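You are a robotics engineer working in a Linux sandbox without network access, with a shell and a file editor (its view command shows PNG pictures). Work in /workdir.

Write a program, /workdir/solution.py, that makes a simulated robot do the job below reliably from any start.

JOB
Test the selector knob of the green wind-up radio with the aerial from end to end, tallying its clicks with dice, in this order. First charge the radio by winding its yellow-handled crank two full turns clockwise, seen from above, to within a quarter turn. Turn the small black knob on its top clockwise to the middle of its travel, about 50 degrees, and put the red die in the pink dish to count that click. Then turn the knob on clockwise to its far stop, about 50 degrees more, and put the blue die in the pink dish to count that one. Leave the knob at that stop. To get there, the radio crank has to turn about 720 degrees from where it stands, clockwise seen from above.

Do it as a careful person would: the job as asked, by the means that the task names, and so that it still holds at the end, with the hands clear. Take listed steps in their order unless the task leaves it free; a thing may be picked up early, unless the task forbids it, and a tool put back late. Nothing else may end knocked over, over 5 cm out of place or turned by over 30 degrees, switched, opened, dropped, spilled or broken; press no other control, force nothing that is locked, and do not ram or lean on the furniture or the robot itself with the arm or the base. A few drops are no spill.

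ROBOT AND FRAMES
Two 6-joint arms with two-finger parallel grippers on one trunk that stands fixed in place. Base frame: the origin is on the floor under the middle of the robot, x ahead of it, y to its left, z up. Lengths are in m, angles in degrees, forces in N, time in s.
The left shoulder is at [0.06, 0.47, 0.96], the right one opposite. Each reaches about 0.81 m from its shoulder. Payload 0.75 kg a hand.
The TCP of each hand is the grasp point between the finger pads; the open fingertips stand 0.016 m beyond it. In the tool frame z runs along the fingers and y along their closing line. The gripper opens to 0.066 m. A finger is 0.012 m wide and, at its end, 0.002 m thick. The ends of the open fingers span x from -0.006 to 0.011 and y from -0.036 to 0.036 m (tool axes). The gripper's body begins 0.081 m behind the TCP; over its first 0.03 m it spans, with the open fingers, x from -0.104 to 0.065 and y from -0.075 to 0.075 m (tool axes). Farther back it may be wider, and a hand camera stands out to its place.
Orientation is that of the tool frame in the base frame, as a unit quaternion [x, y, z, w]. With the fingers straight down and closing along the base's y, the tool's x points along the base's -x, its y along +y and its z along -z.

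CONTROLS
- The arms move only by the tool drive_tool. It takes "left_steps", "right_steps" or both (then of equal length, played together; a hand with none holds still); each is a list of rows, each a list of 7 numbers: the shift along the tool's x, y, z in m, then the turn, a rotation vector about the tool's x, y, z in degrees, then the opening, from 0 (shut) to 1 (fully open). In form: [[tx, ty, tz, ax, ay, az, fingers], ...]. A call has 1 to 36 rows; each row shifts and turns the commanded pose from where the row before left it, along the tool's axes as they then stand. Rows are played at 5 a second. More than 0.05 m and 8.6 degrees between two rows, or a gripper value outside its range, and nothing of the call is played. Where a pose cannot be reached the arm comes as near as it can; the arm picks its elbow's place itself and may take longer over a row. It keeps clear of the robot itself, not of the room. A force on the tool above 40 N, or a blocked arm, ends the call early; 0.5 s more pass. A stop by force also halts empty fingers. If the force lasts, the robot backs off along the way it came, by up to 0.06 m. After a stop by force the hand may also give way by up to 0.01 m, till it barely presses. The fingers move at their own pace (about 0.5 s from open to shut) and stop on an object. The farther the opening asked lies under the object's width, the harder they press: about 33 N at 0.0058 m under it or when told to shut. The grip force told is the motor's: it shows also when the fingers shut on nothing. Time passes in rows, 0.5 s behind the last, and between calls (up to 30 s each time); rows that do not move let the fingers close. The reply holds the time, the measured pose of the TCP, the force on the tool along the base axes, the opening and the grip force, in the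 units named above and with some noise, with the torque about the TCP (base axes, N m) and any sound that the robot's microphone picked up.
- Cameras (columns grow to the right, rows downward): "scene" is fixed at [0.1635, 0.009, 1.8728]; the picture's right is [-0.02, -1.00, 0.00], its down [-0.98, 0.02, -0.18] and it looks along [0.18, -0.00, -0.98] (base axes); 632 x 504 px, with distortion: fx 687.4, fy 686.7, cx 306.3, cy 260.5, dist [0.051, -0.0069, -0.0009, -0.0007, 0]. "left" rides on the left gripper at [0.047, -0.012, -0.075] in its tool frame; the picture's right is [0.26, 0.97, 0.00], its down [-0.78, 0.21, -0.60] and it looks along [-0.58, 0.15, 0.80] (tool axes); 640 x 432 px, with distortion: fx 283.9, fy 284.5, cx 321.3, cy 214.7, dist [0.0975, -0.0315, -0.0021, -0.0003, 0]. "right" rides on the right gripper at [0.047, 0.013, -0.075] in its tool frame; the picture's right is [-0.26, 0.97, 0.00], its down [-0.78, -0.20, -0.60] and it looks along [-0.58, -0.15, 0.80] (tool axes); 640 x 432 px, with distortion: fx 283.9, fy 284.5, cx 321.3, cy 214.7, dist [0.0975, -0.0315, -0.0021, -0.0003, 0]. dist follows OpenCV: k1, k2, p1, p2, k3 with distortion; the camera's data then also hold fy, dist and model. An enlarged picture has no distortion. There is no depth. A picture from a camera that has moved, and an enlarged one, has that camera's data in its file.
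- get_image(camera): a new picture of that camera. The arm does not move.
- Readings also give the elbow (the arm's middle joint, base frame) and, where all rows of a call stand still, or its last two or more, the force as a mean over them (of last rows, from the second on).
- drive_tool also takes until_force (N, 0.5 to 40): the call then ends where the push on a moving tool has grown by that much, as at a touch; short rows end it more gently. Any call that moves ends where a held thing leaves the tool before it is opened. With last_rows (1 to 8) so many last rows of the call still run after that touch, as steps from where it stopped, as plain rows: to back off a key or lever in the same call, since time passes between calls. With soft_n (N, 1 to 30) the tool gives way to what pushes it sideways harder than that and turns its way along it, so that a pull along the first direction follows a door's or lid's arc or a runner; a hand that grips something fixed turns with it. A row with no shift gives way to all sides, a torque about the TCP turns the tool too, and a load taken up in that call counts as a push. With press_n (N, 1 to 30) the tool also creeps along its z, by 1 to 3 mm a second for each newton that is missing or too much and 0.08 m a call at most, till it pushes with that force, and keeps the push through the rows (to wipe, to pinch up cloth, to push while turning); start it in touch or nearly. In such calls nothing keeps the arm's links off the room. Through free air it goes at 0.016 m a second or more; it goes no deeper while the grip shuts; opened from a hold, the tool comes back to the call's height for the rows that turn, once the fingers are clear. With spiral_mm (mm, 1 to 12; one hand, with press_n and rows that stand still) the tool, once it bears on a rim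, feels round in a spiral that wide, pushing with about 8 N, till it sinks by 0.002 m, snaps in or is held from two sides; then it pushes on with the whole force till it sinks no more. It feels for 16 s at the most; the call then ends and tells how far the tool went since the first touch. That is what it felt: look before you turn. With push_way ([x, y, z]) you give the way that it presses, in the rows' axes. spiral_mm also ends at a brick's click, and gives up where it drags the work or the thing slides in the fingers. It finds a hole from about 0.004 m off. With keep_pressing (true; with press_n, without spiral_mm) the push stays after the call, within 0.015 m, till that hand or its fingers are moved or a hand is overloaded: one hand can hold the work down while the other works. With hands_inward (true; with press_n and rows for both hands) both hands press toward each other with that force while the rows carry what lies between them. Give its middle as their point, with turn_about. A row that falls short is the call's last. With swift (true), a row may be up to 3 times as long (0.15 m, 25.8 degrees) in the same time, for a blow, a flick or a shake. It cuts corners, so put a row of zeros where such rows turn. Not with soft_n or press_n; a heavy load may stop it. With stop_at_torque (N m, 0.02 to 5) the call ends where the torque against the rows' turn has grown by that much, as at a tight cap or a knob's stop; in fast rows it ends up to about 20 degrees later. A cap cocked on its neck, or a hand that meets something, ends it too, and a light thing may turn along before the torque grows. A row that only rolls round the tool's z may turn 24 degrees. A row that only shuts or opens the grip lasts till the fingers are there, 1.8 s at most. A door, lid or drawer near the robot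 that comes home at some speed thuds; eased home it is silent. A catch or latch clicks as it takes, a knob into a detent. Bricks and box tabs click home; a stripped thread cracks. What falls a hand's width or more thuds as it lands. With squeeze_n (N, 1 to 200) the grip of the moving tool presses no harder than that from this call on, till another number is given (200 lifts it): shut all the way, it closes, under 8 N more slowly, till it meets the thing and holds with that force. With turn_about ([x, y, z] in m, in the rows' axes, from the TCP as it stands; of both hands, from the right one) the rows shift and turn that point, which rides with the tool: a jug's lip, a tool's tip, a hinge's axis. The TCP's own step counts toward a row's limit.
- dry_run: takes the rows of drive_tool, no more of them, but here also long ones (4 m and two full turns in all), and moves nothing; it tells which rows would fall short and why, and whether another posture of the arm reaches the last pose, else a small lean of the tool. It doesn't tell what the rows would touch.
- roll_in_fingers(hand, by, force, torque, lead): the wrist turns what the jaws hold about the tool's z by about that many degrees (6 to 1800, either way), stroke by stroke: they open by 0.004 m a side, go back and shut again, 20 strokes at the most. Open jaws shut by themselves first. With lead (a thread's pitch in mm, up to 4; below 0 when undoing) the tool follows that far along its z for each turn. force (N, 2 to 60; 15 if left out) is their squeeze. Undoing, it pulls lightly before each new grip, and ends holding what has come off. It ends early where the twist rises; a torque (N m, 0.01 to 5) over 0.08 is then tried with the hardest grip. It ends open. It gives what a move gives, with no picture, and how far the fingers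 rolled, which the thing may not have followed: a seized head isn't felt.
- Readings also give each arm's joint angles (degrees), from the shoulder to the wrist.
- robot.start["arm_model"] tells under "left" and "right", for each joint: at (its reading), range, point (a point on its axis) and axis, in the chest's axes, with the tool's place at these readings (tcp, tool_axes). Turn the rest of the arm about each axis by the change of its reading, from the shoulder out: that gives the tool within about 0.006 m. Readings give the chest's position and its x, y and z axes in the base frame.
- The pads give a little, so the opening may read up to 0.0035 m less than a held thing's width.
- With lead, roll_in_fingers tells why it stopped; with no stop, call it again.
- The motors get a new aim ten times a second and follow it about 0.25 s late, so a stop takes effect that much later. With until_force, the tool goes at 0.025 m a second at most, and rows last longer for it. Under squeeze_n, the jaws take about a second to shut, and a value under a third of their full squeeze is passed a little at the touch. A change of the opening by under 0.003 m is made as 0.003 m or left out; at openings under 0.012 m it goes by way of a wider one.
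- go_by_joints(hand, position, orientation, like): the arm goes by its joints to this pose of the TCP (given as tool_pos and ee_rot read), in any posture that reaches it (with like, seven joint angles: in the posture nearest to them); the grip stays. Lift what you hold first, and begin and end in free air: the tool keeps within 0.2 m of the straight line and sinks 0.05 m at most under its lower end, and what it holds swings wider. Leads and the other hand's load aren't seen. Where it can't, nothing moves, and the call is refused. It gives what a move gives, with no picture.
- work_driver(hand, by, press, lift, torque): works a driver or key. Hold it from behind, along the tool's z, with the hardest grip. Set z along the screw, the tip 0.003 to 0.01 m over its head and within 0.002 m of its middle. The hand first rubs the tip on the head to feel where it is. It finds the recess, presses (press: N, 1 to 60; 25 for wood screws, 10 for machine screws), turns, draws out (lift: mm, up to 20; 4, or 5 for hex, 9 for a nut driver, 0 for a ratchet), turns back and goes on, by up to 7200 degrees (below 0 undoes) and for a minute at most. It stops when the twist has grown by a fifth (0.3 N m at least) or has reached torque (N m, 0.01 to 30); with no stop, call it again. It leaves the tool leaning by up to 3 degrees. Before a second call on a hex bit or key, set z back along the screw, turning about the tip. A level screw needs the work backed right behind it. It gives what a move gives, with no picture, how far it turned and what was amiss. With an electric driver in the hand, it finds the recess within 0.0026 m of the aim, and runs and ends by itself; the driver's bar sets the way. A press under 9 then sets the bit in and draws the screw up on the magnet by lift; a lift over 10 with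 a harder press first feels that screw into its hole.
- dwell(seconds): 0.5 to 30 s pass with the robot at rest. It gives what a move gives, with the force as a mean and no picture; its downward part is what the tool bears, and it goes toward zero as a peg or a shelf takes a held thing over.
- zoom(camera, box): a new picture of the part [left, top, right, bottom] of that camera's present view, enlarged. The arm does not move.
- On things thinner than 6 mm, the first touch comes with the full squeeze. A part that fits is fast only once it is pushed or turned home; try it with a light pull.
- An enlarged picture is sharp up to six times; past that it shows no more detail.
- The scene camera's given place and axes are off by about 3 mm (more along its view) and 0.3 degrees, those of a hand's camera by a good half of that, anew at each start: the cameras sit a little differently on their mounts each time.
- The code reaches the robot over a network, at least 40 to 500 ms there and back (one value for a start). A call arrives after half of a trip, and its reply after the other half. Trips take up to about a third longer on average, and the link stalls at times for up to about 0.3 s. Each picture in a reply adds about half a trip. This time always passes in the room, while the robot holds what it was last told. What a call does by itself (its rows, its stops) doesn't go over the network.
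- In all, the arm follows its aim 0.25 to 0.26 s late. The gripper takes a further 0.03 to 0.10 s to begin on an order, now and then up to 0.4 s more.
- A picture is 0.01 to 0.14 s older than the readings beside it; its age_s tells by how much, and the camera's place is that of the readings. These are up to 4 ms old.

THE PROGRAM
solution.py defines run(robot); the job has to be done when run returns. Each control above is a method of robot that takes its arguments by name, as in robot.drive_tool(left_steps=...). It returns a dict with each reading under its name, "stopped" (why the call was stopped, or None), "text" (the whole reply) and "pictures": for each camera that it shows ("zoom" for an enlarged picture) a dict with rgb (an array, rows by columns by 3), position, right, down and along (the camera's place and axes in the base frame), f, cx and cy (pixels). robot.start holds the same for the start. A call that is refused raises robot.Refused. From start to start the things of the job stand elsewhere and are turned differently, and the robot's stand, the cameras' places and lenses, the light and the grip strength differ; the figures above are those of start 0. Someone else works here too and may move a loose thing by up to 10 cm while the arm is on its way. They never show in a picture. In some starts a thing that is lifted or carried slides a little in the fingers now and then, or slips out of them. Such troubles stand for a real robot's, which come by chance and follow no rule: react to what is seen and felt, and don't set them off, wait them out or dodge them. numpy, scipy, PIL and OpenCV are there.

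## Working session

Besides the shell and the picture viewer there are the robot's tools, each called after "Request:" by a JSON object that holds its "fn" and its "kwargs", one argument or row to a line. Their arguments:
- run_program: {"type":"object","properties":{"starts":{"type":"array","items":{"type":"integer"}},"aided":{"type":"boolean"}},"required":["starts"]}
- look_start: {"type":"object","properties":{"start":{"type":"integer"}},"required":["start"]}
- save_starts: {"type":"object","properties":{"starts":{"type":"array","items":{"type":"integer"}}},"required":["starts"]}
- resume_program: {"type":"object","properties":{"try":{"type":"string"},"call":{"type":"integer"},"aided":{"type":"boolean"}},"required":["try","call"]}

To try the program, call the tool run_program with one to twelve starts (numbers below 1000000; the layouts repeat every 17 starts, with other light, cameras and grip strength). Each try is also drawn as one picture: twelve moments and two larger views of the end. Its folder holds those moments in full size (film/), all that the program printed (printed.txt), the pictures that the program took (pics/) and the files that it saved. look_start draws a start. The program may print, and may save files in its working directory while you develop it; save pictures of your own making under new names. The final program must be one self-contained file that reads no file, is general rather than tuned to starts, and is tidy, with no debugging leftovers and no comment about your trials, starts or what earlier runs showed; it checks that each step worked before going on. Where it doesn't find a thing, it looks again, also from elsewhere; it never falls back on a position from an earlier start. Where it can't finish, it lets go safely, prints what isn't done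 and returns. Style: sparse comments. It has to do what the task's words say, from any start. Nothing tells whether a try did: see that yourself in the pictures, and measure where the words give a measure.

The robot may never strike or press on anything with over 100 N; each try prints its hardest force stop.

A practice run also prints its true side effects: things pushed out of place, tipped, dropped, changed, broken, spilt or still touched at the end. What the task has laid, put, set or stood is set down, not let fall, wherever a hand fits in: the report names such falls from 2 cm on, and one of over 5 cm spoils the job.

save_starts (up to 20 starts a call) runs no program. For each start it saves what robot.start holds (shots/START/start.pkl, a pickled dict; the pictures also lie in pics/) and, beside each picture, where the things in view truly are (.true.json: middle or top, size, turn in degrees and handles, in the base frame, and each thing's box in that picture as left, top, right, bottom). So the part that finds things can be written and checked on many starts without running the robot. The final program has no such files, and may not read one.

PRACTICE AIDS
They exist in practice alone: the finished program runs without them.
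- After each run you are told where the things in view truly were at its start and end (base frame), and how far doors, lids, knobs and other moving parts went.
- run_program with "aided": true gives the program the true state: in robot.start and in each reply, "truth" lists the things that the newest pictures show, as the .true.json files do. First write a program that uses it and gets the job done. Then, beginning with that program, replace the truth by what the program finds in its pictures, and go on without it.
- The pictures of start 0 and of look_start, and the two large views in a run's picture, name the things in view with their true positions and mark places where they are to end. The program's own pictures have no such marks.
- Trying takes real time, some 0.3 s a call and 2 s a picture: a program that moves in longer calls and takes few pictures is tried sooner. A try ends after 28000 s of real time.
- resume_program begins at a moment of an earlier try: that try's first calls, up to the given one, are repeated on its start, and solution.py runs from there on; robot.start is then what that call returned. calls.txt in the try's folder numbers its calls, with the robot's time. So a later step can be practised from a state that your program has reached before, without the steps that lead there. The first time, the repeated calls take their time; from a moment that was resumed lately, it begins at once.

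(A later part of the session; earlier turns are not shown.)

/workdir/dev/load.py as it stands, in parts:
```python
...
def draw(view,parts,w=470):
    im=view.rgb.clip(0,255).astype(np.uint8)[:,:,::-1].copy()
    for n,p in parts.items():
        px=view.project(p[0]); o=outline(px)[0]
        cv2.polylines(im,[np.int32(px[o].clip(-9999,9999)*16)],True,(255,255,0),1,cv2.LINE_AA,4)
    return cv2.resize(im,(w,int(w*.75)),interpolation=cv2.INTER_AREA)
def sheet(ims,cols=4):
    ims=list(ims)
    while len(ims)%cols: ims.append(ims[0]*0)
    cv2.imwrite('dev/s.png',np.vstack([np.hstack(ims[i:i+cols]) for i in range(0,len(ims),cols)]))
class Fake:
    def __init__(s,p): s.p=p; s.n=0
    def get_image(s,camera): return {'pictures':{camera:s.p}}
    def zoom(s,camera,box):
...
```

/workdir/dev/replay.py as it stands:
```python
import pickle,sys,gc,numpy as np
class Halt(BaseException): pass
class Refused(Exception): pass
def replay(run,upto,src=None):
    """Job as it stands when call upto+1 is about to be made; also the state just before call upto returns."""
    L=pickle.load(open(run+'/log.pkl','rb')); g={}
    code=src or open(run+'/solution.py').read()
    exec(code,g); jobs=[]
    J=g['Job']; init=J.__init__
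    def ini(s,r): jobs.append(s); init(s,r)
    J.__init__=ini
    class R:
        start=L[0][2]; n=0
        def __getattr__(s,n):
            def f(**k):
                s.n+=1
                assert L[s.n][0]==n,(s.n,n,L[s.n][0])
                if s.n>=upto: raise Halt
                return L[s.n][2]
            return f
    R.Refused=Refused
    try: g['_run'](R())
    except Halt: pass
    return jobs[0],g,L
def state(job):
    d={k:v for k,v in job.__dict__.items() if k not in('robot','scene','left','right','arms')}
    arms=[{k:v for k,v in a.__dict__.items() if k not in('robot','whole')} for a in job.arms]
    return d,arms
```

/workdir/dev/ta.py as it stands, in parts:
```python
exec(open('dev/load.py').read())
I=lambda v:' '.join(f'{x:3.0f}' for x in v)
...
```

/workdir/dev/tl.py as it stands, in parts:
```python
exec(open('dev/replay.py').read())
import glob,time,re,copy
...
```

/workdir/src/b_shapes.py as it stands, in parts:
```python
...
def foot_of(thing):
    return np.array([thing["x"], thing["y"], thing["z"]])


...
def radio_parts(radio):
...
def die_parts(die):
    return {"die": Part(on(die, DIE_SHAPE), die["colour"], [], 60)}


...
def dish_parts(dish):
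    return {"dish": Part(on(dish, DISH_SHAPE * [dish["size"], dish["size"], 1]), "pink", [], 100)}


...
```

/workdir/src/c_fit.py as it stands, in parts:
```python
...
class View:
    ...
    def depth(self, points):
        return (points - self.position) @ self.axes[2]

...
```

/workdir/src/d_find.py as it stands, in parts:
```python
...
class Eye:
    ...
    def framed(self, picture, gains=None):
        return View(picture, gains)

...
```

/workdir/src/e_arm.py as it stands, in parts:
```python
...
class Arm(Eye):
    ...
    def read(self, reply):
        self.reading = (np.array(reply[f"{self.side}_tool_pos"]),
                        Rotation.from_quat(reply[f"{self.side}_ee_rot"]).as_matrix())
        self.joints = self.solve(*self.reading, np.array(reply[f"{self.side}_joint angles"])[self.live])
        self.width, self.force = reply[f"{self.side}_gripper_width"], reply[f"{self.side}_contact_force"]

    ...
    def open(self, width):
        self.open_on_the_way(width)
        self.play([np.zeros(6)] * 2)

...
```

Request:
{"fn": "run_program", "kwargs": {
  "starts": [19,20,21,24,61,28,29,32,33,59],
  "aided": true
}}

```text
start 19: the program ran to its end; ended at 623 s after 297 calls; force stops 0; side effects: none; picture: runs/021_start19/film.png
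truly, at the start (base frame, m): radio crank middle [0.55, -0.155, 0.843], turned to 0.0 degrees (shut 0.0, open 360.0); wind-up radio mode dial middle [0.538, -0.048, 0.829], turned to 0.0 degrees (shut 0.0, open 100.0); number die middle [0.426, 0.041, 0.759], turned -17.0 degrees; sweet dish middle [0.576, 0.103, 0.765], turned 131.0 degrees; number die middle [0.315, 0.103, 0.759], turned -88.0 degrees
truly, at the end (base frame, m): radio crank middle [0.538, -0.16, 0.843], turned to 722.4 degrees (shut 0.0, open 360.0); wind-up radio mode dial middle [0.534, -0.053, 0.829], turned to 100.0 degrees (shut 0.0, open 100.0); number die middle [0.576, 0.1, 0.763], turned -54.0 degrees; sweet dish middle [0.576, 0.103, 0.765], turned 131.0 degrees; number die middle [0.603, 0.1, 0.763], turned -15.0 degrees
truly, parts that move: radio crank turns from 0 (shut) to 360 (open) degrees: 0 at the start, -0.8 to 722.4 on the way, 722.4 at the end; wind-up radio mode dial turns from 0 (shut) to 100 (open) degrees: 0 at the start, 0 to 100 on the way, 100 at the end; battery tester test button slides from 0 (shut) to 3 (open) mm: -0 at the start, -0 to -0 on the way, -0 at the end; tag printer clear button slides from 0 (shut) to 3 (open) mm: -0 at the start, -0 to -0 on the way, -0 at the end; tag printer m button slides from 0 (shut) to 3 (open) mm: -0 at the start, -0 to -0 on the way, -0 at the end; counting coin bank zero button slides from 0 (shut) to 3 (open) mm: -0 at the start, -0 to -0 on the way, -0 at the end; tag printer print button slides from 0 (shut) to 3 (open) mm: -0 at the start, -0 to -0 on the way, -0 at the end; tag printer u button slides from 0 (shut) to 3 (open) mm: -0 at the start, -0 to -0 on the way, -0 at the end
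Done.

start 20: the program ran to its end; ended at 540 s after 278 calls; force stops 0; side effects: none; picture: runs/021_start20/film.png
truly, at the start (base frame, m): radio crank middle [0.5, -0.105, 0.843], turned to 0.0 degrees (shut 0.0, open 360.0); wind-up radio mode dial middle [0.488, 0.002, 0.829], turned to 0.0 degrees (shut 0.0, open 100.0); number die middle [0.283, 0.188, 0.759], turned -139.0 degrees; sweet dish middle [0.491, 0.173, 0.765], turned -172.0 degrees; number die middle [0.366, 0.085, 0.759], turned -19.0 degrees; tag printer print button middle [0.524, 0.302, 0.788], slid to -0.0 (shut 0.0, open 0.003); tag printer u button middle [0.552, 0.288, 0.788], slid to -0.0 (shut 0.0, open 0.003); plastic drawer tag middle [0.47, 0.34, 0.753], turned -90.0 degrees; wind-up radio middle [0.5, -0.05, 0.85], turned -90.0 degrees; counting coin bank zero button middle [0.645, 0.133, 0.851], slid to -0.0 (shut 0.0, open 0.003); tag printer t button middle [0.552, 0.317, 0.788], slid to -0.0 (shut 0.0, open 0.003); tag printer k button middle [0.578, 0.288, 0.788], slid to -0.0 (shut 0.0, open 0.003); tag printer s button middle [0.552, 0.346, 0.788], slid to -0.0 (shut 0.0, open 0.003); tag printer g button middle [0.578, 0.317, 0.788], slid to -0.0 (shut 0.0, open 0.003); tag printer r button middle [0.552, 0.375, 0.788], slid to -0.0 (shut 0.0, open 0.003); tag printer e button middle [0.578, 0.346, 0.788], slid to -0.0 (shut 0.0, open 0.003)
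truly, at the end (base frame, m): radio crank middle [0.489, -0.108, 0.843], turned to 712.0 degrees (shut 0.0, open 360.0); wind-up radio mode dial middle [0.486, 0.0, 0.829], turned to 100.0 degrees (shut 0.0, open 100.0); number die middle [0.519, 0.178, 0.763], turned -84.0 degrees; sweet dish middle [0.491, 0.173, 0.765], turned -172.0 degrees; number die middle [0.469, 0.17, 0.763], turned 6.0 degrees; battery tester test button middle [0.527, 0.61, 0.778], slid to -0.0 (shut 0.0, open 0.003); pencil cup middle [0.565, 0.75, 0.79], turned 0.0 degrees; block battery middle [0.485, 0.515, 0.758], turned -90.0 degrees; battery tester middle [0.565, 0.61, 0.767], turned -90.0 degrees; block battery middle [0.535, 0.515, 0.758], turned -90.0 degrees
truly, parts that move: radio crank turns from 0 (shut) to 360 (open) degrees: 0 at the start, -1.4 to 712 on the way, 712 at the end; wind-up radio mode dial turns from 0 (shut) to 100 (open) degrees: 0 at the start, 0 to 100 on the way, 100 at the end; tag printer print button slides from 0 (shut) to 3 (open) mm: -0 at the start, -0 to -0 on the way, -0 at the end; tag printer u button slides from 0 (shut) to 3 (open) mm: -0 at the start, -0 to -0 on the way, -0 at the end; counting coin bank zero button slides from 0 (shut) to 3 (open) mm: -0 at the start, -0 to -0 on the way, -0 at the end; tag printer t button slides from 0 (shut) to 3 (open) mm: -0 at the start, -0 to -0 on the way, -0 at the end; tag printer k button slides from 0 (shut) to 3 (open) mm: -0 at the start, -0 to -0 on the way, -0 at the end; tag printer s button slides from 0 (shut) to 3 (open) mm: -0 at the start, -0 to -0 on the way, -0 at the end
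Done.

start 21: the program ran to its end; ended at 435 s after 238 calls; force stops 0; side effects: none; picture: runs/021_start21/film.png
truly, at the start (base frame, m): radio crank middle [0.5, -0.155, 0.843], turned to 0.0 degrees (shut 0.0, open 360.0); wind-up radio mode dial middle [0.488, -0.048, 0.829], turned to 0.0 degrees (shut 0.0, open 100.0); number die middle [0.337, 0.103, 0.759], turned -39.0 degrees; sweet dish middle [0.49, 0.107, 0.765], turned 126.0 degrees; number die middle [0.292, 0.059, 0.759], turned 18.0 degrees; tag printer print button middle [0.524, 0.252, 0.788], slid to -0.0 (shut 0.0, open 0.003); tag printer u button middle [0.552, 0.238, 0.788], slid to -0.0 (shut 0.0, open 0.003); counting coin bank zero button middle [0.645, 0.083, 0.851], slid to -0.0 (shut 0.0, open 0.003); plastic drawer tag middle [0.47, 0.29, 0.753], turned -90.0 degrees; tag printer t button middle [0.552, 0.267, 0.788], slid to -0.0 (shut 0.0, open 0.003); tag printer k button middle [0.578, 0.238, 0.788], slid to -0.0 (shut 0.0, open 0.003); wind-up radio middle [0.5, -0.1, 0.85], turned -90.0 degrees; tag printer s button middle [0.552, 0.296, 0.788], slid to -0.0 (shut 0.0, open 0.003); tag printer g button middle [0.578, 0.267, 0.788], slid to -0.0 (shut 0.0, open 0.003); tag printer r button middle [0.552, 0.325, 0.788], slid to -0.0 (shut 0.0, open 0.003); tag printer e button middle [0.578, 0.296, 0.788], slid to -0.0 (shut 0.0, open 0.003)
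truly, at the end (base frame, m): radio crank middle [0.486, -0.16, 0.843], turned to 714.1 degrees (shut 0.0, open 360.0); wind-up radio mode dial middle [0.483, -0.053, 0.829], turned to 100.0 degrees (shut 0.0, open 100.0); number die middle [0.501, 0.091, 0.763], turned -60.0 degrees; sweet dish middle [0.49, 0.107, 0.765], turned 126.0 degrees; number die middle [0.476, 0.122, 0.763], turned 31.0 degrees; block battery middle [0.485, 0.465, 0.758], turned -90.0 degrees; badge blank middle [0.485, -0.44, 0.753], turned -19.0 degrees
truly, parts that move: radio crank turns from 0 (shut) to 360 (open) degrees: 0 at the start, -1 to 714.1 on the way, 714.1 at the end; wind-up radio mode dial turns from 0 (shut) to 100 (open) degrees: 0 at the start, 0 to 100 on the way, 100 at the end; tag printer print button slides from 0 (shut) to 3 (open) mm: -0 at the start, -0 to -0 on the way, -0 at the end; tag printer u button slides from 0 (shut) to 3 (open) mm: -0 at the start, -0 to -0 on the way, -0 at the end; counting coin bank zero button slides from 0 (shut) to 3 (open) mm: -0 at the start, -0 to -0 on the way, -0 at the end; tag printer t button slides from 0 (shut) to 3 (open) mm: -0 at the start, -0 to -0 on the way, -0 at the end; tag printer k button slides from 0 (shut) to 3 (open) mm: -0 at the start, -0 to -0 on the way, -0 at the end; tag printer s button slides from 0 (shut) to 3 (open) mm: -0 at the start, -0 to -0 on the way, -0 at the end
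Done.

start 24: the program ran to its end; ended at 507 s after 242 calls; force stops 0; side effects: none; picture: runs/021_start24/film.png
truly, at the start (base frame, m): radio crank middle [0.5, -0.155, 0.843], turned to 0.0 degrees (shut 0.0, open 360.0); wind-up radio mode dial middle [0.488, -0.048, 0.829], turned to 0.0 degrees (shut 0.0, open 100.0); number die middle [0.398, 0.168, 0.759], turned -137.0 degrees; sweet dish middle [0.434, 0.069, 0.765], turned -123.0 degrees; number die middle [0.243, 0.03, 0.759], turned 95.0 degrees; tag printer print button middle [0.524, 0.252, 0.788], slid to -0.0 (shut 0.0, open 0.003); tag printer u button middle [0.552, 0.238, 0.788], slid to -0.0 (shut 0.0, open 0.003); plastic drawer tag middle [0.47, 0.29, 0.753], turned -90.0 degrees; tag printer t button middle [0.552, 0.267, 0.788], slid to -0.0 (shut 0.0, open 0.003); tag printer k button middle [0.578, 0.238, 0.788], slid to -0.0 (shut 0.0, open 0.003); tag printer s button middle [0.552, 0.296, 0.788], slid to -0.0 (shut 0.0, open 0.003); tag printer g button middle [0.578, 0.267, 0.788], slid to -0.0 (shut 0.0, open 0.003); tag printer r button middle [0.552, 0.325, 0.788], slid to -0.0 (shut 0.0, open 0.003); tag printer e button middle [0.578, 0.296, 0.788], slid to -0.0 (shut 0.0, open 0.003); counting coin bank zero button middle [0.645, 0.083, 0.851], slid to -0.0 (shut 0.0, open 0.003); tag printer d button middle [0.578, 0.325, 0.788], slid to -0.0 (shut 0.0, open 0.003)
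truly, at the end (base frame, m): radio crank middle [0.488, -0.158, 0.843], turned to 719.6 degrees (shut 0.0, open 360.0); wind-up radio mode dial middle [0.488, -0.05, 0.829], turned to 100.0 degrees (shut 0.0, open 100.0); number die middle [0.449, 0.056, 0.763], turned -116.0 degrees; sweet dish middle [0.434, 0.069, 0.765], turned -123.0 degrees; number die middle [0.419, 0.079, 0.763], turned 154.0 degrees
truly, parts that move: radio crank turns from 0 (shut) to 360 (open) degrees: 0 at the start, -0.1 to 719.6 on the way, 719.6 at the end; wind-up radio mode dial turns from 0 (shut) to 100 (open) degrees: 0 at the start, 0 to 100 on the way, 100 at the end; tag printer print button slides from 0 (shut) to 3 (open) mm: -0 at the start, -0 to -0 on the way, -0 at the end; tag printer u button slides from 0 (shut) to 3 (open) mm: -0 at the start, -0 to -0 on the way, -0 at the end; tag printer t button slides from 0 (shut) to 3 (open) mm: -0 at the start, -0 to -0 on the way, -0 at the end; tag printer k button slides from 0 (shut) to 3 (open) mm: -0 at the start, -0 to -0 on the way, -0 at the end; tag printer s button slides from 0 (shut) to 3 (open) mm: -0 at the start, -0 to -0 on the way, -0 at the end; tag printer g button slides from 0 (shut) to 3 (open) mm: -0 at the start, -0 to -0 on the way, -0 at the end
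Done.

start 61: the program ran to its end; ended at 422 s after 233 calls; force stops 0; side effects: none; picture: runs/021_start61/film.png
truly, at the start (base frame, m): radio crank middle [0.5, -0.155, 0.843], turned to 0.0 degrees (shut 0.0, open 360.0); wind-up radio mode dial middle [0.488, -0.048, 0.829], turned to 0.0 degrees (shut 0.0, open 100.0); number die middle [0.405, 0.255, 0.759], turned -13.0 degrees; sweet dish middle [0.462, 0.082, 0.765], turned -174.0 degrees; number die middle [0.349, -0.023, 0.759], turned 110.0 degrees; tag printer print button middle [0.524, 0.252, 0.788], slid to -0.0 (shut 0.0, open 0.003); tag printer u button middle [0.552, 0.238, 0.788], slid to -0.0 (shut 0.0, open 0.003); plastic drawer tag middle [0.47, 0.29, 0.753], turned -90.0 degrees; tag printer t button middle [0.552, 0.267, 0.788], slid to -0.0 (shut 0.0, open 0.003); counting coin bank zero button middle [0.645, 0.083, 0.851], slid to -0.0 (shut 0.0, open 0.003); tag printer k button middle [0.578, 0.238, 0.788], slid to -0.0 (shut 0.0, open 0.003); tag printer s button middle [0.552, 0.296, 0.788], slid to -0.0 (shut 0.0, open 0.003); wind-up radio middle [0.5, -0.1, 0.85], turned -90.0 degrees; tag printer g button middle [0.578, 0.267, 0.788], slid to -0.0 (shut 0.0, open 0.003); tag printer r button middle [0.552, 0.325, 0.788], slid to -0.0 (shut 0.0, open 0.003); tag printer e button middle [0.578, 0.296, 0.788], slid to -0.0 (shut 0.0, open 0.003)
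truly, at the end (base frame, m): radio crank middle [0.479, -0.163, 0.843], turned to 715.8 degrees (shut 0.0, open 360.0); wind-up radio mode dial middle [0.482, -0.055, 0.829], turned to 100.0 degrees (shut 0.0, open 100.0); number die middle [0.461, 0.061, 0.763], turned -83.0 degrees; sweet dish middle [0.462, 0.082, 0.765], turned -174.0 degrees; number die middle [0.46, 0.099, 0.763], turned 97.0 degrees; colored pencil middle [0.54, 0.714, 0.833], turned 0.0 degrees; nickel coin middle [0.336, 0.778, 0.755], turned 87.0 degrees; quarter coin middle [0.3, 0.778, 0.755], turned -84.0 degrees; quarter coin middle [0.264, 0.778, 0.755], turned 94.0 degrees; coin dish middle [0.3, 0.8, 0.757], turned 0.0 degrees; colored pencil middle [0.565, 0.671, 0.833], turned 0.0 degrees; colored pencil middle [0.59, 0.715, 0.833], turned 0.0 degrees; pencil cup middle [0.565, 0.7, 0.79], turned 0.0 degrees; cased trading card middle [0.51, 0.825, 0.753], turned -90.0 degrees; battery tester test button middle [0.527, 0.56, 0.778], slid to -0.0 (shut 0.0, open 0.003); cased trading card middle [0.51, 0.91, 0.753], turned -91.0 degrees
truly, parts that move: radio crank turns from 0 (shut) to 360 (open) degrees: 0 at the start, -0.1 to 715.8 on the way, 715.8 at the end; wind-up radio mode dial turns from 0 (shut) to 100 (open) degrees: 0 at the start, 0 to 100 on the way, 100 at the end; tag printer print button slides from 0 (shut) to 3 (open) mm: -0 at the start, -0 to -0 on the way, -0 at the end; tag printer u button slides from 0 (shut) to 3 (open) mm: -0 at the start, -0 to -0 on the way, -0 at the end; tag printer t button slides from 0 (shut) to 3 (open) mm: -0 at the start, -0 to -0 on the way, -0 at the end; counting coin bank zero button slides from 0 (shut) to 3 (open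) mm: -0 at the start, -0 to -0 on the way, -0 at the end; tag printer k button slides from 0 (shut) to 3 (open) mm: -0 at the start, -0 to -0 on the way, -0 at the end; tag printer s button slides from 0 (shut) to 3 (open) mm: -0 at the start, -0 to -0 on the way, -0 at the end
Done.

start 28: the program ran to its end; ended at 425 s after 234 calls; force stops 0; side effects: none; picture: runs/021_start28/film.png
truly, at the start (base frame, m): radio crank middle [0.5, -0.205, 0.843], turned to 0.0 degrees (shut 0.0, open 360.0); wind-up radio mode dial middle [0.488, -0.098, 0.829], turned to 0.0 degrees (shut 0.0, open 100.0); number die middle [0.299, 0.178, 0.759], turned 166.0 degrees; sweet dish middle [0.452, 0.075, 0.765], turned -20.0 degrees; number die middle [0.245, -0.008, 0.759], turned 24.0 degrees; wind-up radio middle [0.5, -0.15, 0.85], turned -90.0 degrees; tag printer print button middle [0.524, 0.202, 0.788], slid to -0.0 (shut 0.0, open 0.003); plastic drawer tag middle [0.47, 0.24, 0.753], turned -90.0 degrees; tag printer u button middle [0.552, 0.188, 0.788], slid to -0.0 (shut 0.0, open 0.003); tag printer t button middle [0.552, 0.217, 0.788], slid to -0.0 (shut 0.0, open 0.003); tag printer k button middle [0.578, 0.188, 0.788], slid to -0.0 (shut 0.0, open 0.003); counting coin bank zero button middle [0.645, 0.033, 0.851], slid to -0.0 (shut 0.0, open 0.003); tag printer s button middle [0.552, 0.246, 0.788], slid to -0.0 (shut 0.0, open 0.003); badge blank middle [0.485, -0.37, 0.753], turned 22.0 degrees; tag printer g button middle [0.578, 0.217, 0.788], slid to -0.0 (shut 0.0, open 0.003); tag printer r button middle [0.552, 0.275, 0.788], slid to -0.0 (shut 0.0, open 0.003)
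truly, at the end (base frame, m): radio crank middle [0.487, -0.209, 0.843], turned to 723.6 degrees (shut 0.0, open 360.0); wind-up radio mode dial middle [0.485, -0.102, 0.829], turned to 100.0 degrees (shut 0.0, open 100.0); number die middle [0.471, 0.069, 0.763], turned 156.0 degrees; sweet dish middle [0.452, 0.075, 0.765], turned -20.0 degrees; number die middle [0.434, 0.08, 0.763], turned 66.0 degrees; battery tester test button middle [0.527, 0.51, 0.778], slid to -0.0 (shut 0.0, open 0.003); badge blank middle [0.485, -0.49, 0.753], turned -19.0 degrees; battery tester middle [0.565, 0.51, 0.767], turned -90.0 degrees; badge press lever middle [0.693, -0.46, 1.045], turned to -0.0 degrees (shut 0.0, open 60.0); badge blank middle [0.485, -0.43, 0.753], turned -34.0 degrees
truly, parts that move: radio crank turns from 0 (shut) to 360 (open) degrees: 0 at the start, 0 to 723.6 on the way, 723.6 at the end; wind-up radio mode dial turns from 0 (shut) to 100 (open) degrees: 0 at the start, 0 to 100 on the way, 100 at the end; tag printer print button slides from 0 (shut) to 3 (open) mm: -0 at the start, -0 to -0 on the way, -0 at the end; tag printer u button slides from 0 (shut) to 3 (open) mm: -0 at the start, -0 to -0 on the way, -0 at the end; tag printer t button slides from 0 (shut) to 3 (open) mm: -0 at the start, -0 to -0 on the way, -0 at the end; tag printer k button slides from 0 (shut) to 3 (open) mm: -0 at the start, -0 to -0 on the way, -0 at the end; counting coin bank zero button slides from 0 (shut) to 3 (open) mm: -0 at the start, -0 to -0 on the way, -0 at the end; tag printer s button slides from 0 (shut) to 3 (open) mm: -0 at the start, -0 to -0 on the way, -0 at the end
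Done.

start 29: the program ran to its end; ended at 533 s after 283 calls; force stops 0; side effects: none; picture: runs/021_start29/film.png
truly, at the start (base frame, m): radio crank middle [0.5, -0.155, 0.843], turned to 0.0 degrees (shut 0.0, open 360.0); wind-up radio mode dial middle [0.488, -0.048, 0.829], turned to 0.0 degrees (shut 0.0, open 100.0); number die middle [0.359, 0.178, 0.759], turned -130.0 degrees; sweet dish middle [0.451, 0.14, 0.765], turned 82.0 degrees; number die middle [0.407, 0.046, 0.759], turned 179.0 degrees; wind-up radio middle [0.5, -0.1, 0.85], turned -90.0 degrees; tag printer print button middle [0.524, 0.252, 0.788], slid to -0.0 (shut 0.0, open 0.003); badge blank middle [0.485, -0.32, 0.753], turned 22.0 degrees; tag printer u button middle [0.552, 0.238, 0.788], slid to -0.0 (shut 0.0, open 0.003); plastic drawer tag middle [0.47, 0.29, 0.753], turned -90.0 degrees; tag printer t button middle [0.552, 0.267, 0.788], slid to -0.0 (shut 0.0, open 0.003); tag printer k button middle [0.578, 0.238, 0.788], slid to -0.0 (shut 0.0, open 0.003); counting coin bank zero button middle [0.645, 0.083, 0.851], slid to -0.0 (shut 0.0, open 0.003); tag printer s button middle [0.552, 0.296, 0.788], slid to -0.0 (shut 0.0, open 0.003); tag printer g button middle [0.578, 0.267, 0.788], slid to -0.0 (shut 0.0, open 0.003); badge blank middle [0.485, -0.38, 0.753], turned -34.0 degrees
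truly, at the end (base frame, m): radio crank middle [0.493, -0.157, 0.843], turned to 721.7 degrees (shut 0.0, open 360.0); wind-up radio mode dial middle [0.486, -0.05, 0.829], turned to 100.0 degrees (shut 0.0, open 100.0); number die middle [0.47, 0.137, 0.763], turned -90.0 degrees; sweet dish middle [0.451, 0.14, 0.765], turned 82.0 degrees; number die middle [0.43, 0.142, 0.763], turned -90.0 degrees; badge blank middle [0.485, -0.44, 0.753], turned -19.0 degrees
truly, parts that move: radio crank turns from 0 (shut) to 360 (open) degrees: 0 at the start, -1.4 to 721.7 on the way, 721.7 at the end; wind-up radio mode dial turns from 0 (shut) to 100 (open) degrees: 0 at the start, 0 to 100 on the way, 100 at the end; tag printer print button slides from 0 (shut) to 3 (open) mm: -0 at the start, -0 to -0 on the way, -0 at the end; tag printer u button slides from 0 (shut) to 3 (open) mm: -0 at the start, -0 to -0 on the way, -0 at the end; tag printer t button slides from 0 (shut) to 3 (open) mm: -0 at the start, -0 to -0 on the way, -0 at the end; tag printer k button slides from 0 (shut) to 3 (open) mm: -0 at the start, -0 to -0 on the way, -0 at the end; counting coin bank zero button slides from 0 (shut) to 3 (open) mm: -0 at the start, -0 to -0 on the way, -0 at the end; tag printer s button slides from 0 (shut) to 3 (open) mm: -0 at the start, -0 to -0 on the way, -0 at the end
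Done.

start 32: the program ran to its end; ended at 451 s after 235 calls; force stops 0; side effects: none; picture: runs/021_start32/film.png
truly, at the start (base frame, m): radio crank middle [0.5, -0.155, 0.843], turned to 0.0 degrees (shut 0.0, open 360.0); wind-up radio mode dial middle [0.488, -0.048, 0.829], turned to 0.0 degrees (shut 0.0, open 100.0); number die middle [0.391, 0.125, 0.759], turned 15.0 degrees; sweet dish middle [0.511, 0.1, 0.765], turned 94.0 degrees; number die middle [0.336, 0.057, 0.759], turned 44.0 degrees; wind-up radio middle [0.5, -0.1, 0.85], turned -90.0 degrees; tag printer print button middle [0.524, 0.252, 0.788], slid to -0.0 (shut 0.0, open 0.003); tag printer u button middle [0.552, 0.238, 0.788], slid to -0.0 (shut 0.0, open 0.003); plastic drawer tag middle [0.47, 0.29, 0.753], turned -90.0 degrees; tag printer t button middle [0.552, 0.267, 0.788], slid to -0.0 (shut 0.0, open 0.003); badge blank middle [0.485, -0.32, 0.753], turned 22.0 degrees; counting coin bank zero button middle [0.645, 0.083, 0.851], slid to -0.0 (shut 0.0, open 0.003); tag printer k button middle [0.578, 0.238, 0.788], slid to -0.0 (shut 0.0, open 0.003); tag printer s button middle [0.552, 0.296, 0.788], slid to -0.0 (shut 0.0, open 0.003); tag printer g button middle [0.578, 0.267, 0.788], slid to -0.0 (shut 0.0, open 0.003); tag printer r button middle [0.552, 0.325, 0.788], slid to -0.0 (shut 0.0, open 0.003)
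truly, at the end (base frame, m): radio crank middle [0.492, -0.157, 0.843], turned to 723.4 degrees (shut 0.0, open 360.0); wind-up radio mode dial middle [0.486, -0.05, 0.829], turned to 100.0 degrees (shut 0.0, open 100.0); number die middle [0.525, 0.101, 0.763], turned 91.0 degrees; sweet dish middle [0.511, 0.1, 0.765], turned 94.0 degrees; number die middle [0.49, 0.099, 0.763], turned 90.0 degrees; block battery middle [0.485, 0.465, 0.758], turned -90.0 degrees
truly, parts that move: radio crank turns from 0 (shut) to 360 (open) degrees: 0 at the start, 0 to 723.4 on the way, 723.4 at the end; wind-up radio mode dial turns from 0 (shut) to 100 (open) degrees: 0 at the start, 0 to 100 on the way, 100 at the end; tag printer print button slides from 0 (shut) to 3 (open) mm: -0 at the start, -0 to -0 on the way, -0 at the end; tag printer u button slides from 0 (shut) to 3 (open) mm: -0 at the start, -0 to -0 on the way, -0 at the end; tag printer t button slides from 0 (shut) to 3 (open) mm: -0 at the start, -0 to -0 on the way, -0 at the end; counting coin bank zero button slides from 0 (shut) to 3 (open) mm: -0 at the start, -0 to -0 on the way, -0 at the end; tag printer k button slides from 0 (shut) to 3 (open) mm: -0 at the start, -0 to -0 on the way, -0 at the end; tag printer s button slides from 0 (shut) to 3 (open) mm: -0 at the start, -0 to -0 on the way, -0 at the end
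Done.

start 33: the program ran to its end; ended at 497 s after 235 calls; force stops 0; side effects: none; picture: runs/021_start33/film.png
truly, at the start (base frame, m): radio crank middle [0.5, -0.155, 0.843], turned to 0.0 degrees (shut 0.0, open 360.0); wind-up radio mode dial middle [0.488, -0.048, 0.829], turned to 0.0 degrees (shut 0.0, open 100.0); number die middle [0.329, 0.069, 0.759], turned 8.0 degrees; sweet dish middle [0.421, 0.151, 0.765], turned -178.0 degrees; number die middle [0.241, 0.036, 0.759], turned -173.0 degrees; wind-up radio middle [0.5, -0.1, 0.85], turned -90.0 degrees; badge blank middle [0.485, -0.32, 0.753], turned 22.0 degrees; tag printer print button middle [0.524, 0.252, 0.788], slid to -0.0 (shut 0.0, open 0.003); tag printer u button middle [0.552, 0.238, 0.788], slid to -0.0 (shut 0.0, open 0.003); plastic drawer tag middle [0.47, 0.29, 0.753], turned -90.0 degrees; counting coin bank zero button middle [0.645, 0.083, 0.851], slid to -0.0 (shut 0.0, open 0.003); badge blank middle [0.485, -0.38, 0.753], turned -34.0 degrees; tag printer t button middle [0.552, 0.267, 0.788], slid to -0.0 (shut 0.0, open 0.003); tag printer k button middle [0.578, 0.238, 0.788], slid to -0.0 (shut 0.0, open 0.003); tag printer s button middle [0.552, 0.296, 0.788], slid to -0.0 (shut 0.0, open 0.003); tag printer g button middle [0.578, 0.267, 0.788], slid to -0.0 (shut 0.0, open 0.003)
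truly, at the end (base frame, m): radio crank middle [0.492, -0.157, 0.843], turned to 720.6 degrees (shut 0.0, open 360.0); wind-up radio mode dial middle [0.485, -0.049, 0.829], turned to 100.0 degrees (shut 0.0, open 100.0); number die middle [0.442, 0.149, 0.763], turned 89.0 degrees; sweet dish middle [0.421, 0.151, 0.765], turned -178.0 degrees; number die middle [0.397, 0.15, 0.763], turned -90.0 degrees; battery tester middle [0.565, 0.56, 0.767], turned -90.0 degrees; block battery middle [0.485, 0.465, 0.758], turned -90.0 degrees; block battery middle [0.535, 0.465, 0.758], turned -90.0 degrees; badge blank middle [0.485, -0.44, 0.753], turned -19.0 degrees
truly, parts that move: radio crank turns from 0 (shut) to 360 (open) degrees: 0 at the start, -0.1 to 720.6 on the way, 720.6 at the end; wind-up radio mode dial turns from 0 (shut) to 100 (open) degrees: 0 at the start, 0 to 100 on the way, 100 at the end; tag printer print button slides from 0 (shut) to 3 (open) mm: -0 at the start, -0 to -0 on the way, -0 at the end; tag printer u button slides from 0 (shut) to 3 (open) mm: -0 at the start, -0 to -0 on the way, -0 at the end; counting coin bank zero button slides from 0 (shut) to 3 (open) mm: -0 at the start, -0 to -0 on the way, -0 at the end; tag printer t button slides from 0 (shut) to 3 (open) mm: -0 at the start, -0 to -0 on the way, -0 at the end; tag printer k button slides from 0 (shut) to 3 (open) mm: -0 at the start, -0 to -0 on the way, -0 at the end; tag printer s button slides from 0 (shut) to 3 (open) mm: -0 at the start, -0 to -0 on the way, -0 at the end
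Done.

start 59: the program ran to its end; ended at 617 s after 325 calls; force stops 0; side effects: none; picture: runs/021_start59/film.png
truly, at the start (base frame, m): radio crank middle [0.5, -0.155, 0.843], turned to 0.0 degrees (shut 0.0, open 360.0); wind-up radio mode dial middle [0.488, -0.048, 0.829], turned to 0.0 degrees (shut 0.0, open 100.0); number die middle [0.433, 0.117, 0.759], turned 94.0 degrees; sweet dish middle [0.536, 0.113, 0.765], turned -19.0 degrees; number die middle [0.434, 0.08, 0.759], turned 86.0 degrees; badge blank middle [0.485, -0.44, 0.753], turned -19.0 degrees; tag printer print button middle [0.524, 0.252, 0.788], slid to -0.0 (shut 0.0, open 0.003); plastic drawer tag middle [0.47, 0.29, 0.753], turned -90.0 degrees; tag printer u button middle [0.552, 0.238, 0.788], slid to -0.0 (shut 0.0, open 0.003); wind-up radio middle [0.5, -0.1, 0.85], turned -90.0 degrees; tag printer t button middle [0.552, 0.267, 0.788], slid to -0.0 (shut 0.0, open 0.003); counting coin bank zero button middle [0.645, 0.083, 0.851], slid to -0.0 (shut 0.0, open 0.003); tag printer k button middle [0.578, 0.238, 0.788], slid to -0.0 (shut 0.0, open 0.003); tag printer s button middle [0.552, 0.296, 0.788], slid to -0.0 (shut 0.0, open 0.003); badge blank middle [0.485, -0.38, 0.753], turned -34.0 degrees; tag printer g button middle [0.578, 0.267, 0.788], slid to -0.0 (shut 0.0, open 0.003)
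truly, at the end (base frame, m): radio crank middle [0.491, -0.159, 0.843], turned to 718.0 degrees (shut 0.0, open 360.0); wind-up radio mode dial middle [0.485, -0.052, 0.829], turned to 100.0 degrees (shut 0.0, open 100.0); number die middle [0.551, 0.108, 0.763], turned 163.0 degrees; sweet dish middle [0.536, 0.113, 0.765], turned -19.0 degrees; number die middle [0.512, 0.12, 0.763], turned 75.0 degrees; colored pencil middle [0.565, 0.671, 0.833], turned 0.0 degrees; block battery middle [0.485, 0.465, 0.758], turned -90.0 degrees; badge blank middle [0.485, -0.44, 0.753], turned -19.0 degrees; block battery middle [0.535, 0.465, 0.758], turned -90.0 degrees
truly, parts that move: radio crank turns from 0 (shut) to 360 (open) degrees: 0 at the start, -0.5 to 718 on the way, 718 at the end; wind-up radio mode dial turns from 0 (shut) to 100 (open) degrees: 0 at the start, 0 to 100 on the way, 100 at the end; tag printer print button slides from 0 (shut) to 3 (open) mm: -0 at the start, -0 to -0 on the way, -0 at the end; tag printer u button slides from 0 (shut) to 3 (open) mm: -0 at the start, -0 to -0 on the way, -0 at the end; tag printer t button slides from 0 (shut) to 3 (open) mm: -0 at the start, -0 to -0 on the way, -0 at the end; counting coin bank zero button slides from 0 (shut) to 3 (open) mm: -0 at the start, -0 to -0 on the way, -0 at the end; tag printer k button slides from 0 (shut) to 3 (open) mm: -0 at the start, -0 to -0 on the way, -0 at the end; tag printer s button slides from 0 (shut) to 3 (open) mm: -0 at the start, -0 to -0 on the way, -0 at the end
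Done.
```

```bash
cd /workdir && cat > dev/sm2.py <<'EOF'
import sys,glob,re,pickle,numpy as np
for d in sorted(glob.glob(f'runs/{sys.argv[1]}_*'),key=lambda d:int(d.split('start')[1])):
    N=open(d+'/notes.txt').read().split('\n'); L=pickle.load(open(d+'/log.pkl','rb'))
    f=[max(np.linalg.norm(r[s+'_contact_force']) for s in('left','right')) if 'left_contact_force' in r else 0 for _,_,r in L]
    tr=[l for l in N if ' TRUE' in l]
    print('==',d[5:],open(d+'/printed.txt').read().strip()[:150],tr[-1].split('TRUE')[1] if tr else '','strokes',sum(' stroke ' in l for l in N),'twists',[' '.join(l.split()[2:6]) for l in N if ' twist ' in l],'knob',[l.split()[-1] for l in N if ' knob {' in l],'maxF',round(max(f)),'@',int(np.argmax(f)),[(i,r['stopped'][:60]) for i,(_,_,r) in enumerate(L) if r.get('stopped')])
    for l in N:
        if re.match(r'#\d+ (FAILURE|CRASH|search|SOUND)',l): print('  !',l[:150])
        elif ' survey ' in l and 'None' in l: print('  ?',l.split()[0],re.findall(r'(\w+):None',l))
EOF
python3 dev/sm2.py 021
```

```text
== 021_start19 Done.  [541.0 -135.0 -3.5 722.4 100.0] strokes 10 twists ['right 0 34 4', 'right 1 26 -4'] knob ['52.4', '-1.9', '-1.8', '-49.2'] maxF 34 @ 51 []
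  ! #249 FAILURE the dish is not seen where it was
  ! #264 search dish (574 90 749 y39.4)
  ! #268 search dish (575 89 748 y39.5)
== 021_start20 Done.  [489.0 -83.0 -5.6 712.0 100.0] strokes 10 twists ['right 0 34 4', 'left 0 34 0'] knob ['51.2', '0.76', '0.53', '-51.9'] maxF 28 @ 131 []
  ! #15 FAILURE the radio is not seen where it was
  ! #30 search radio (497 -48 750 y0.9 c-90.9 k54.5)
  ! #34 search radio (497 -47 750 y0.9 c-90.9 k54.5)
== 021_start21 Done.  [486.0 -136.0 -6.3 714.1 100.0] strokes 8 twists ['right 0 26 4', 'right 1 26 0'] knob ['52.5', '-1.0', '-1.4', '-49.4'] maxF 26 @ 26 []
== 021_start24 Done.  [490.0 -133.0 -6.2 719.6 100.0] strokes 8 twists ['right 0 26 0', 'right 1 26 0'] knob ['52.4', '-1.7', '-1.3', '-48.8'] maxF 29 @ 50 []
== 021_start28 Done.  [491.0 -184.0 -4.8 723.6 100.0] strokes 8 twists ['right 0 26 0', 'right 1 26 0'] knob ['50.9', '-1.2', '-1.3', '-48.4'] maxF 29 @ 210 []
== 021_start29 Done.  [495.0 -132.0 -2.1 721.7 100.0] strokes 8 twists ['right 0 26 0', 'right 1 26 0'] knob ['51.2', '-1.4', '-1.3', '-49.4'] maxF 27 @ 167 []
  ! #26 FAILURE the radio is not held down
  ! #199 FAILURE the red die is not seen in the dish
== 021_start32 Done.  [495.0 -132.0 -2.1 723.4 100.0] strokes 8 twists ['right 0 26 0', 'right 1 26 0'] knob ['51.6', '-1.8', '-1.4', '-49.1'] maxF 28 @ 63 []
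== 021_start33 Done.  [493.0 -132.0 -2.8 720.6 100.0] strokes 8 twists ['right 0 26 0', 'right 1 26 0'] knob ['52.5', '-1.3', '-1.2', '-48.4'] maxF 28 @ 65 []
== 021_start59 Done.  [491.0 -135.0 -4.2 718.0 100.0] strokes 8 twists ['right 0 26 4', 'right 1 26 0'] knob ['52.1', '-0.43', '-0.73', '-49.0'] maxF 28 @ 30 []
  ? #13 ['bl']
  ? #137 ['ra', 'bl']
  ! #141 search radio (497 -101 751 y-4.8 c-90.3 k47.6)
  ! #146 search radio (494 -94 750 y-3.3 c-88.1 k52.2)
  ? #177 ['ra', 'bl']
  ! #183 search radio None
  ! #183 search radio None
  ! #188 search radio (495 -94 750 y-2.9 c-88.7 k2.2)
  ! #192 search radio (495 -94 750 y-2.9 c-88.8 k1.3)
  ! #197 search blue (427 92 744 y-4.7)
  ! #201 search blue (427 92 745 y-4.1)
  ? #234 ['ra', 'bl']
  ! #240 search radio None
  ! #240 search radio None
  ! #245 search radio (495 -94 750 y-2.9 c-88.9 k1.5)
  ! #249 search radio (495 -94 750 y-2.8 c-88.7 k1.7)
  ? #279 ['ra', 'bl']
  ! #283 search radio (495 -102 750 y-5.5 c-90.3 k-51.2)
  ! #288 search radio (495 -94 750 y-3.2 c-89.3 k-49.6)
  ! #293 search blue (427 92 744 y-4.7)
  ! #297 search blue (427 92 745 y-4.7)
== 021_start61 Done.  [481.0 -138.0 -9.0 715.8 100.0] strokes 8 twists ['right 0 26 4', 'right 1 26 0'] knob ['51.3', '-2.4', '-2.3', '-49.5'] maxF 27 @ 210 []
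```

```bash
cd /workdir && export OMP_NUM_THREADS=1 OPENBLAS_NUM_THREADS=1; grep -B7 'FAILURE' runs/021_start19/notes.txt | cut -c1-150; grep -B2 'FAILURE' runs/021_start20/notes.txt | cut -c1-170;  grep -B5 'FAILURE' runs/021_start29/notes.txt | cut -c1-150; grep ' radio {' runs/021_start59/notes.txt | head -5; cat > dev/at.py <<'EOF'
exec(open('dev/load.py').read())
exec(open('dev/replay.py').read())
ims=[]
for a in sys.argv[1:]:
    run,n=a.split(':'); n=int(n); run='runs/'+run
    job,g,L=replay(run,n); cam=L[n][1]['camera']; eye=job.scene if cam=='scene' else getattr(job,cam)
    v=eye.framed(list(L[n][2]['pictures'].values())[0],eye.whole.gains if L[n][0]=='zoom' else None); parts={}
    for k,t in job.things.items():
        if t and v.depth(foot_of(t))>.03: parts.update({k+p:q for p,q in (radio_parts(t) if k=='radio' else dish_parts(t) if k=='dish' else die_parts(t)).items()})
    im=draw(v,parts,500); cv2.putText(im,a,(4,16),0,.5,(0,0,255),1); ims.append(im)
sheet(ims,3)
EOF
python3 - <<'EOF'
import pickle
for r,a,b in(('021_start19',236,250),('021_start20',12,16),('021_start29',194,200)):
    L=pickle.load(open(f'runs/{r}/log.pkl','rb')); print(r,[(i,L[i][0][:5],L[i][1].get('camera','')) for i in range(a,b)])
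EOF
```

```text
#235 grip [1.1 -0.0 0.3] 17.0
#238 dish [-10.7 -5.8 -1.9] -0.95 {di:0.40}
#240 dish {di:0.90}
#242 dish [-10.7 -5.5 -1.8] -0.80 {di:0.37}
#244 dish {di:0.96}
#246 dish [-10.8 -5.6 -2.2] -1.1 {di:0.40}
#248 dish {di:0.91}
#249 FAILURE the dish is not seen where it was
#13 look left {bo:0.79 ha:0.53 di:0.92 bl:0.73 po:0.93} [-0.2 -0.4 0.8 1.4 -1.1 0.5] (501 -51 750 y-0.3 c-91.2 k49.9)
#15 sight left {bo:0.16 ha:0.00 di:0.53 bl:0.52 po:0.57} [-0.1 0.1 0.7 2.7 0.1 1.6] (501 -51 750 y-0.3 c-122.0 k49.9)
#15 FAILURE the radio is not seen where it was
#17 sight left {bo:0.77 ha:0.25 di:0.80 bl:0.90 po:0.43} [0.2 0.8 -0.9 0.7 1.1 1.0] (494 -107 750 y-0.1 c-91.4 k50.0)
#20 sight left {bo:0.68 ha:0.43 di:0.87 bl:1.00 po:0.64} [0.2 0.9 -0.9 0.5 1.0 0.6] (494 -107 751 y0.1 c-91.4 k49.9)
#24 press [1.0 1.6 0.2] [2.3 -1.1 1.3]
#25 press [0.5 2.3 -0.4] [6.6 -4.8 5.3]
#26 press [0.4 3.2 -0.5] [7.8 -6.8 12.3]
#26 FAILURE the radio is not held down
--
#190 dish [2.2 -2.3 -1.0] -0.99 {di:0.90}
#190 place [20.0 0.0 0.0] -1.2 16 17.1
#192 down [1.3 0.8 -0.8] 17.1
#198 dish [2.4 -2.1 2.9] 0.11 {di:0.92}
#199 counted {}
#199 FAILURE the red die is not seen in the dish
#7 radio {bo:0.52 ha:0.68 di:0.59 bl:0.70 po:0.00}
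#129 radio {bo:0.53 ha:0.38 di:0.50 bl:0.52 po:0.14}
#130 radio {bo:0.12 ha:0.55 di:0.95 bl:0.78 po:0.93}
#131 radio {bo:0.00 ha:0.23 di:0.31 bl:0.24 po:0.93}
#141 radio {bo:0.87 ha:0.71 di:1.00 bl:0.77 po:0.93}
021_start19 [(236, 'drive', ''), (237, 'drive', ''), (238, 'get_i', 'left'), (239, 'get_i', 'scene'), (240, 'zoom', 'scene'), (241, 'drive', ''), (242, 'get_i', 'left'), (243, 'get_i', 'scene'), (244, 'zoom', 'scene'), (245, 'drive', ''), (246, 'get_i', 'left'), (247, 'get_i', 'scene'), (248, 'zoom', 'scene'), (249, 'drive', '')]
021_start20 [(12, 'drive', ''), (13, 'get_i', 'left'), (14, 'drive', ''), (15, 'get_i', 'left')]
021_start29 [(194, 'drive', ''), (195, 'drive', ''), (196, 'drive', ''), (197, 'drive', ''), (198, 'get_i', 'left'), (199, 'zoom', 'left')]
```

```bash
cd /workdir && python3 dev/at.py 021_start19:238 021_start20:15 021_start29:198 021_start29:199 021_start59:129 021_start29:20
```

```text
(no output)
```

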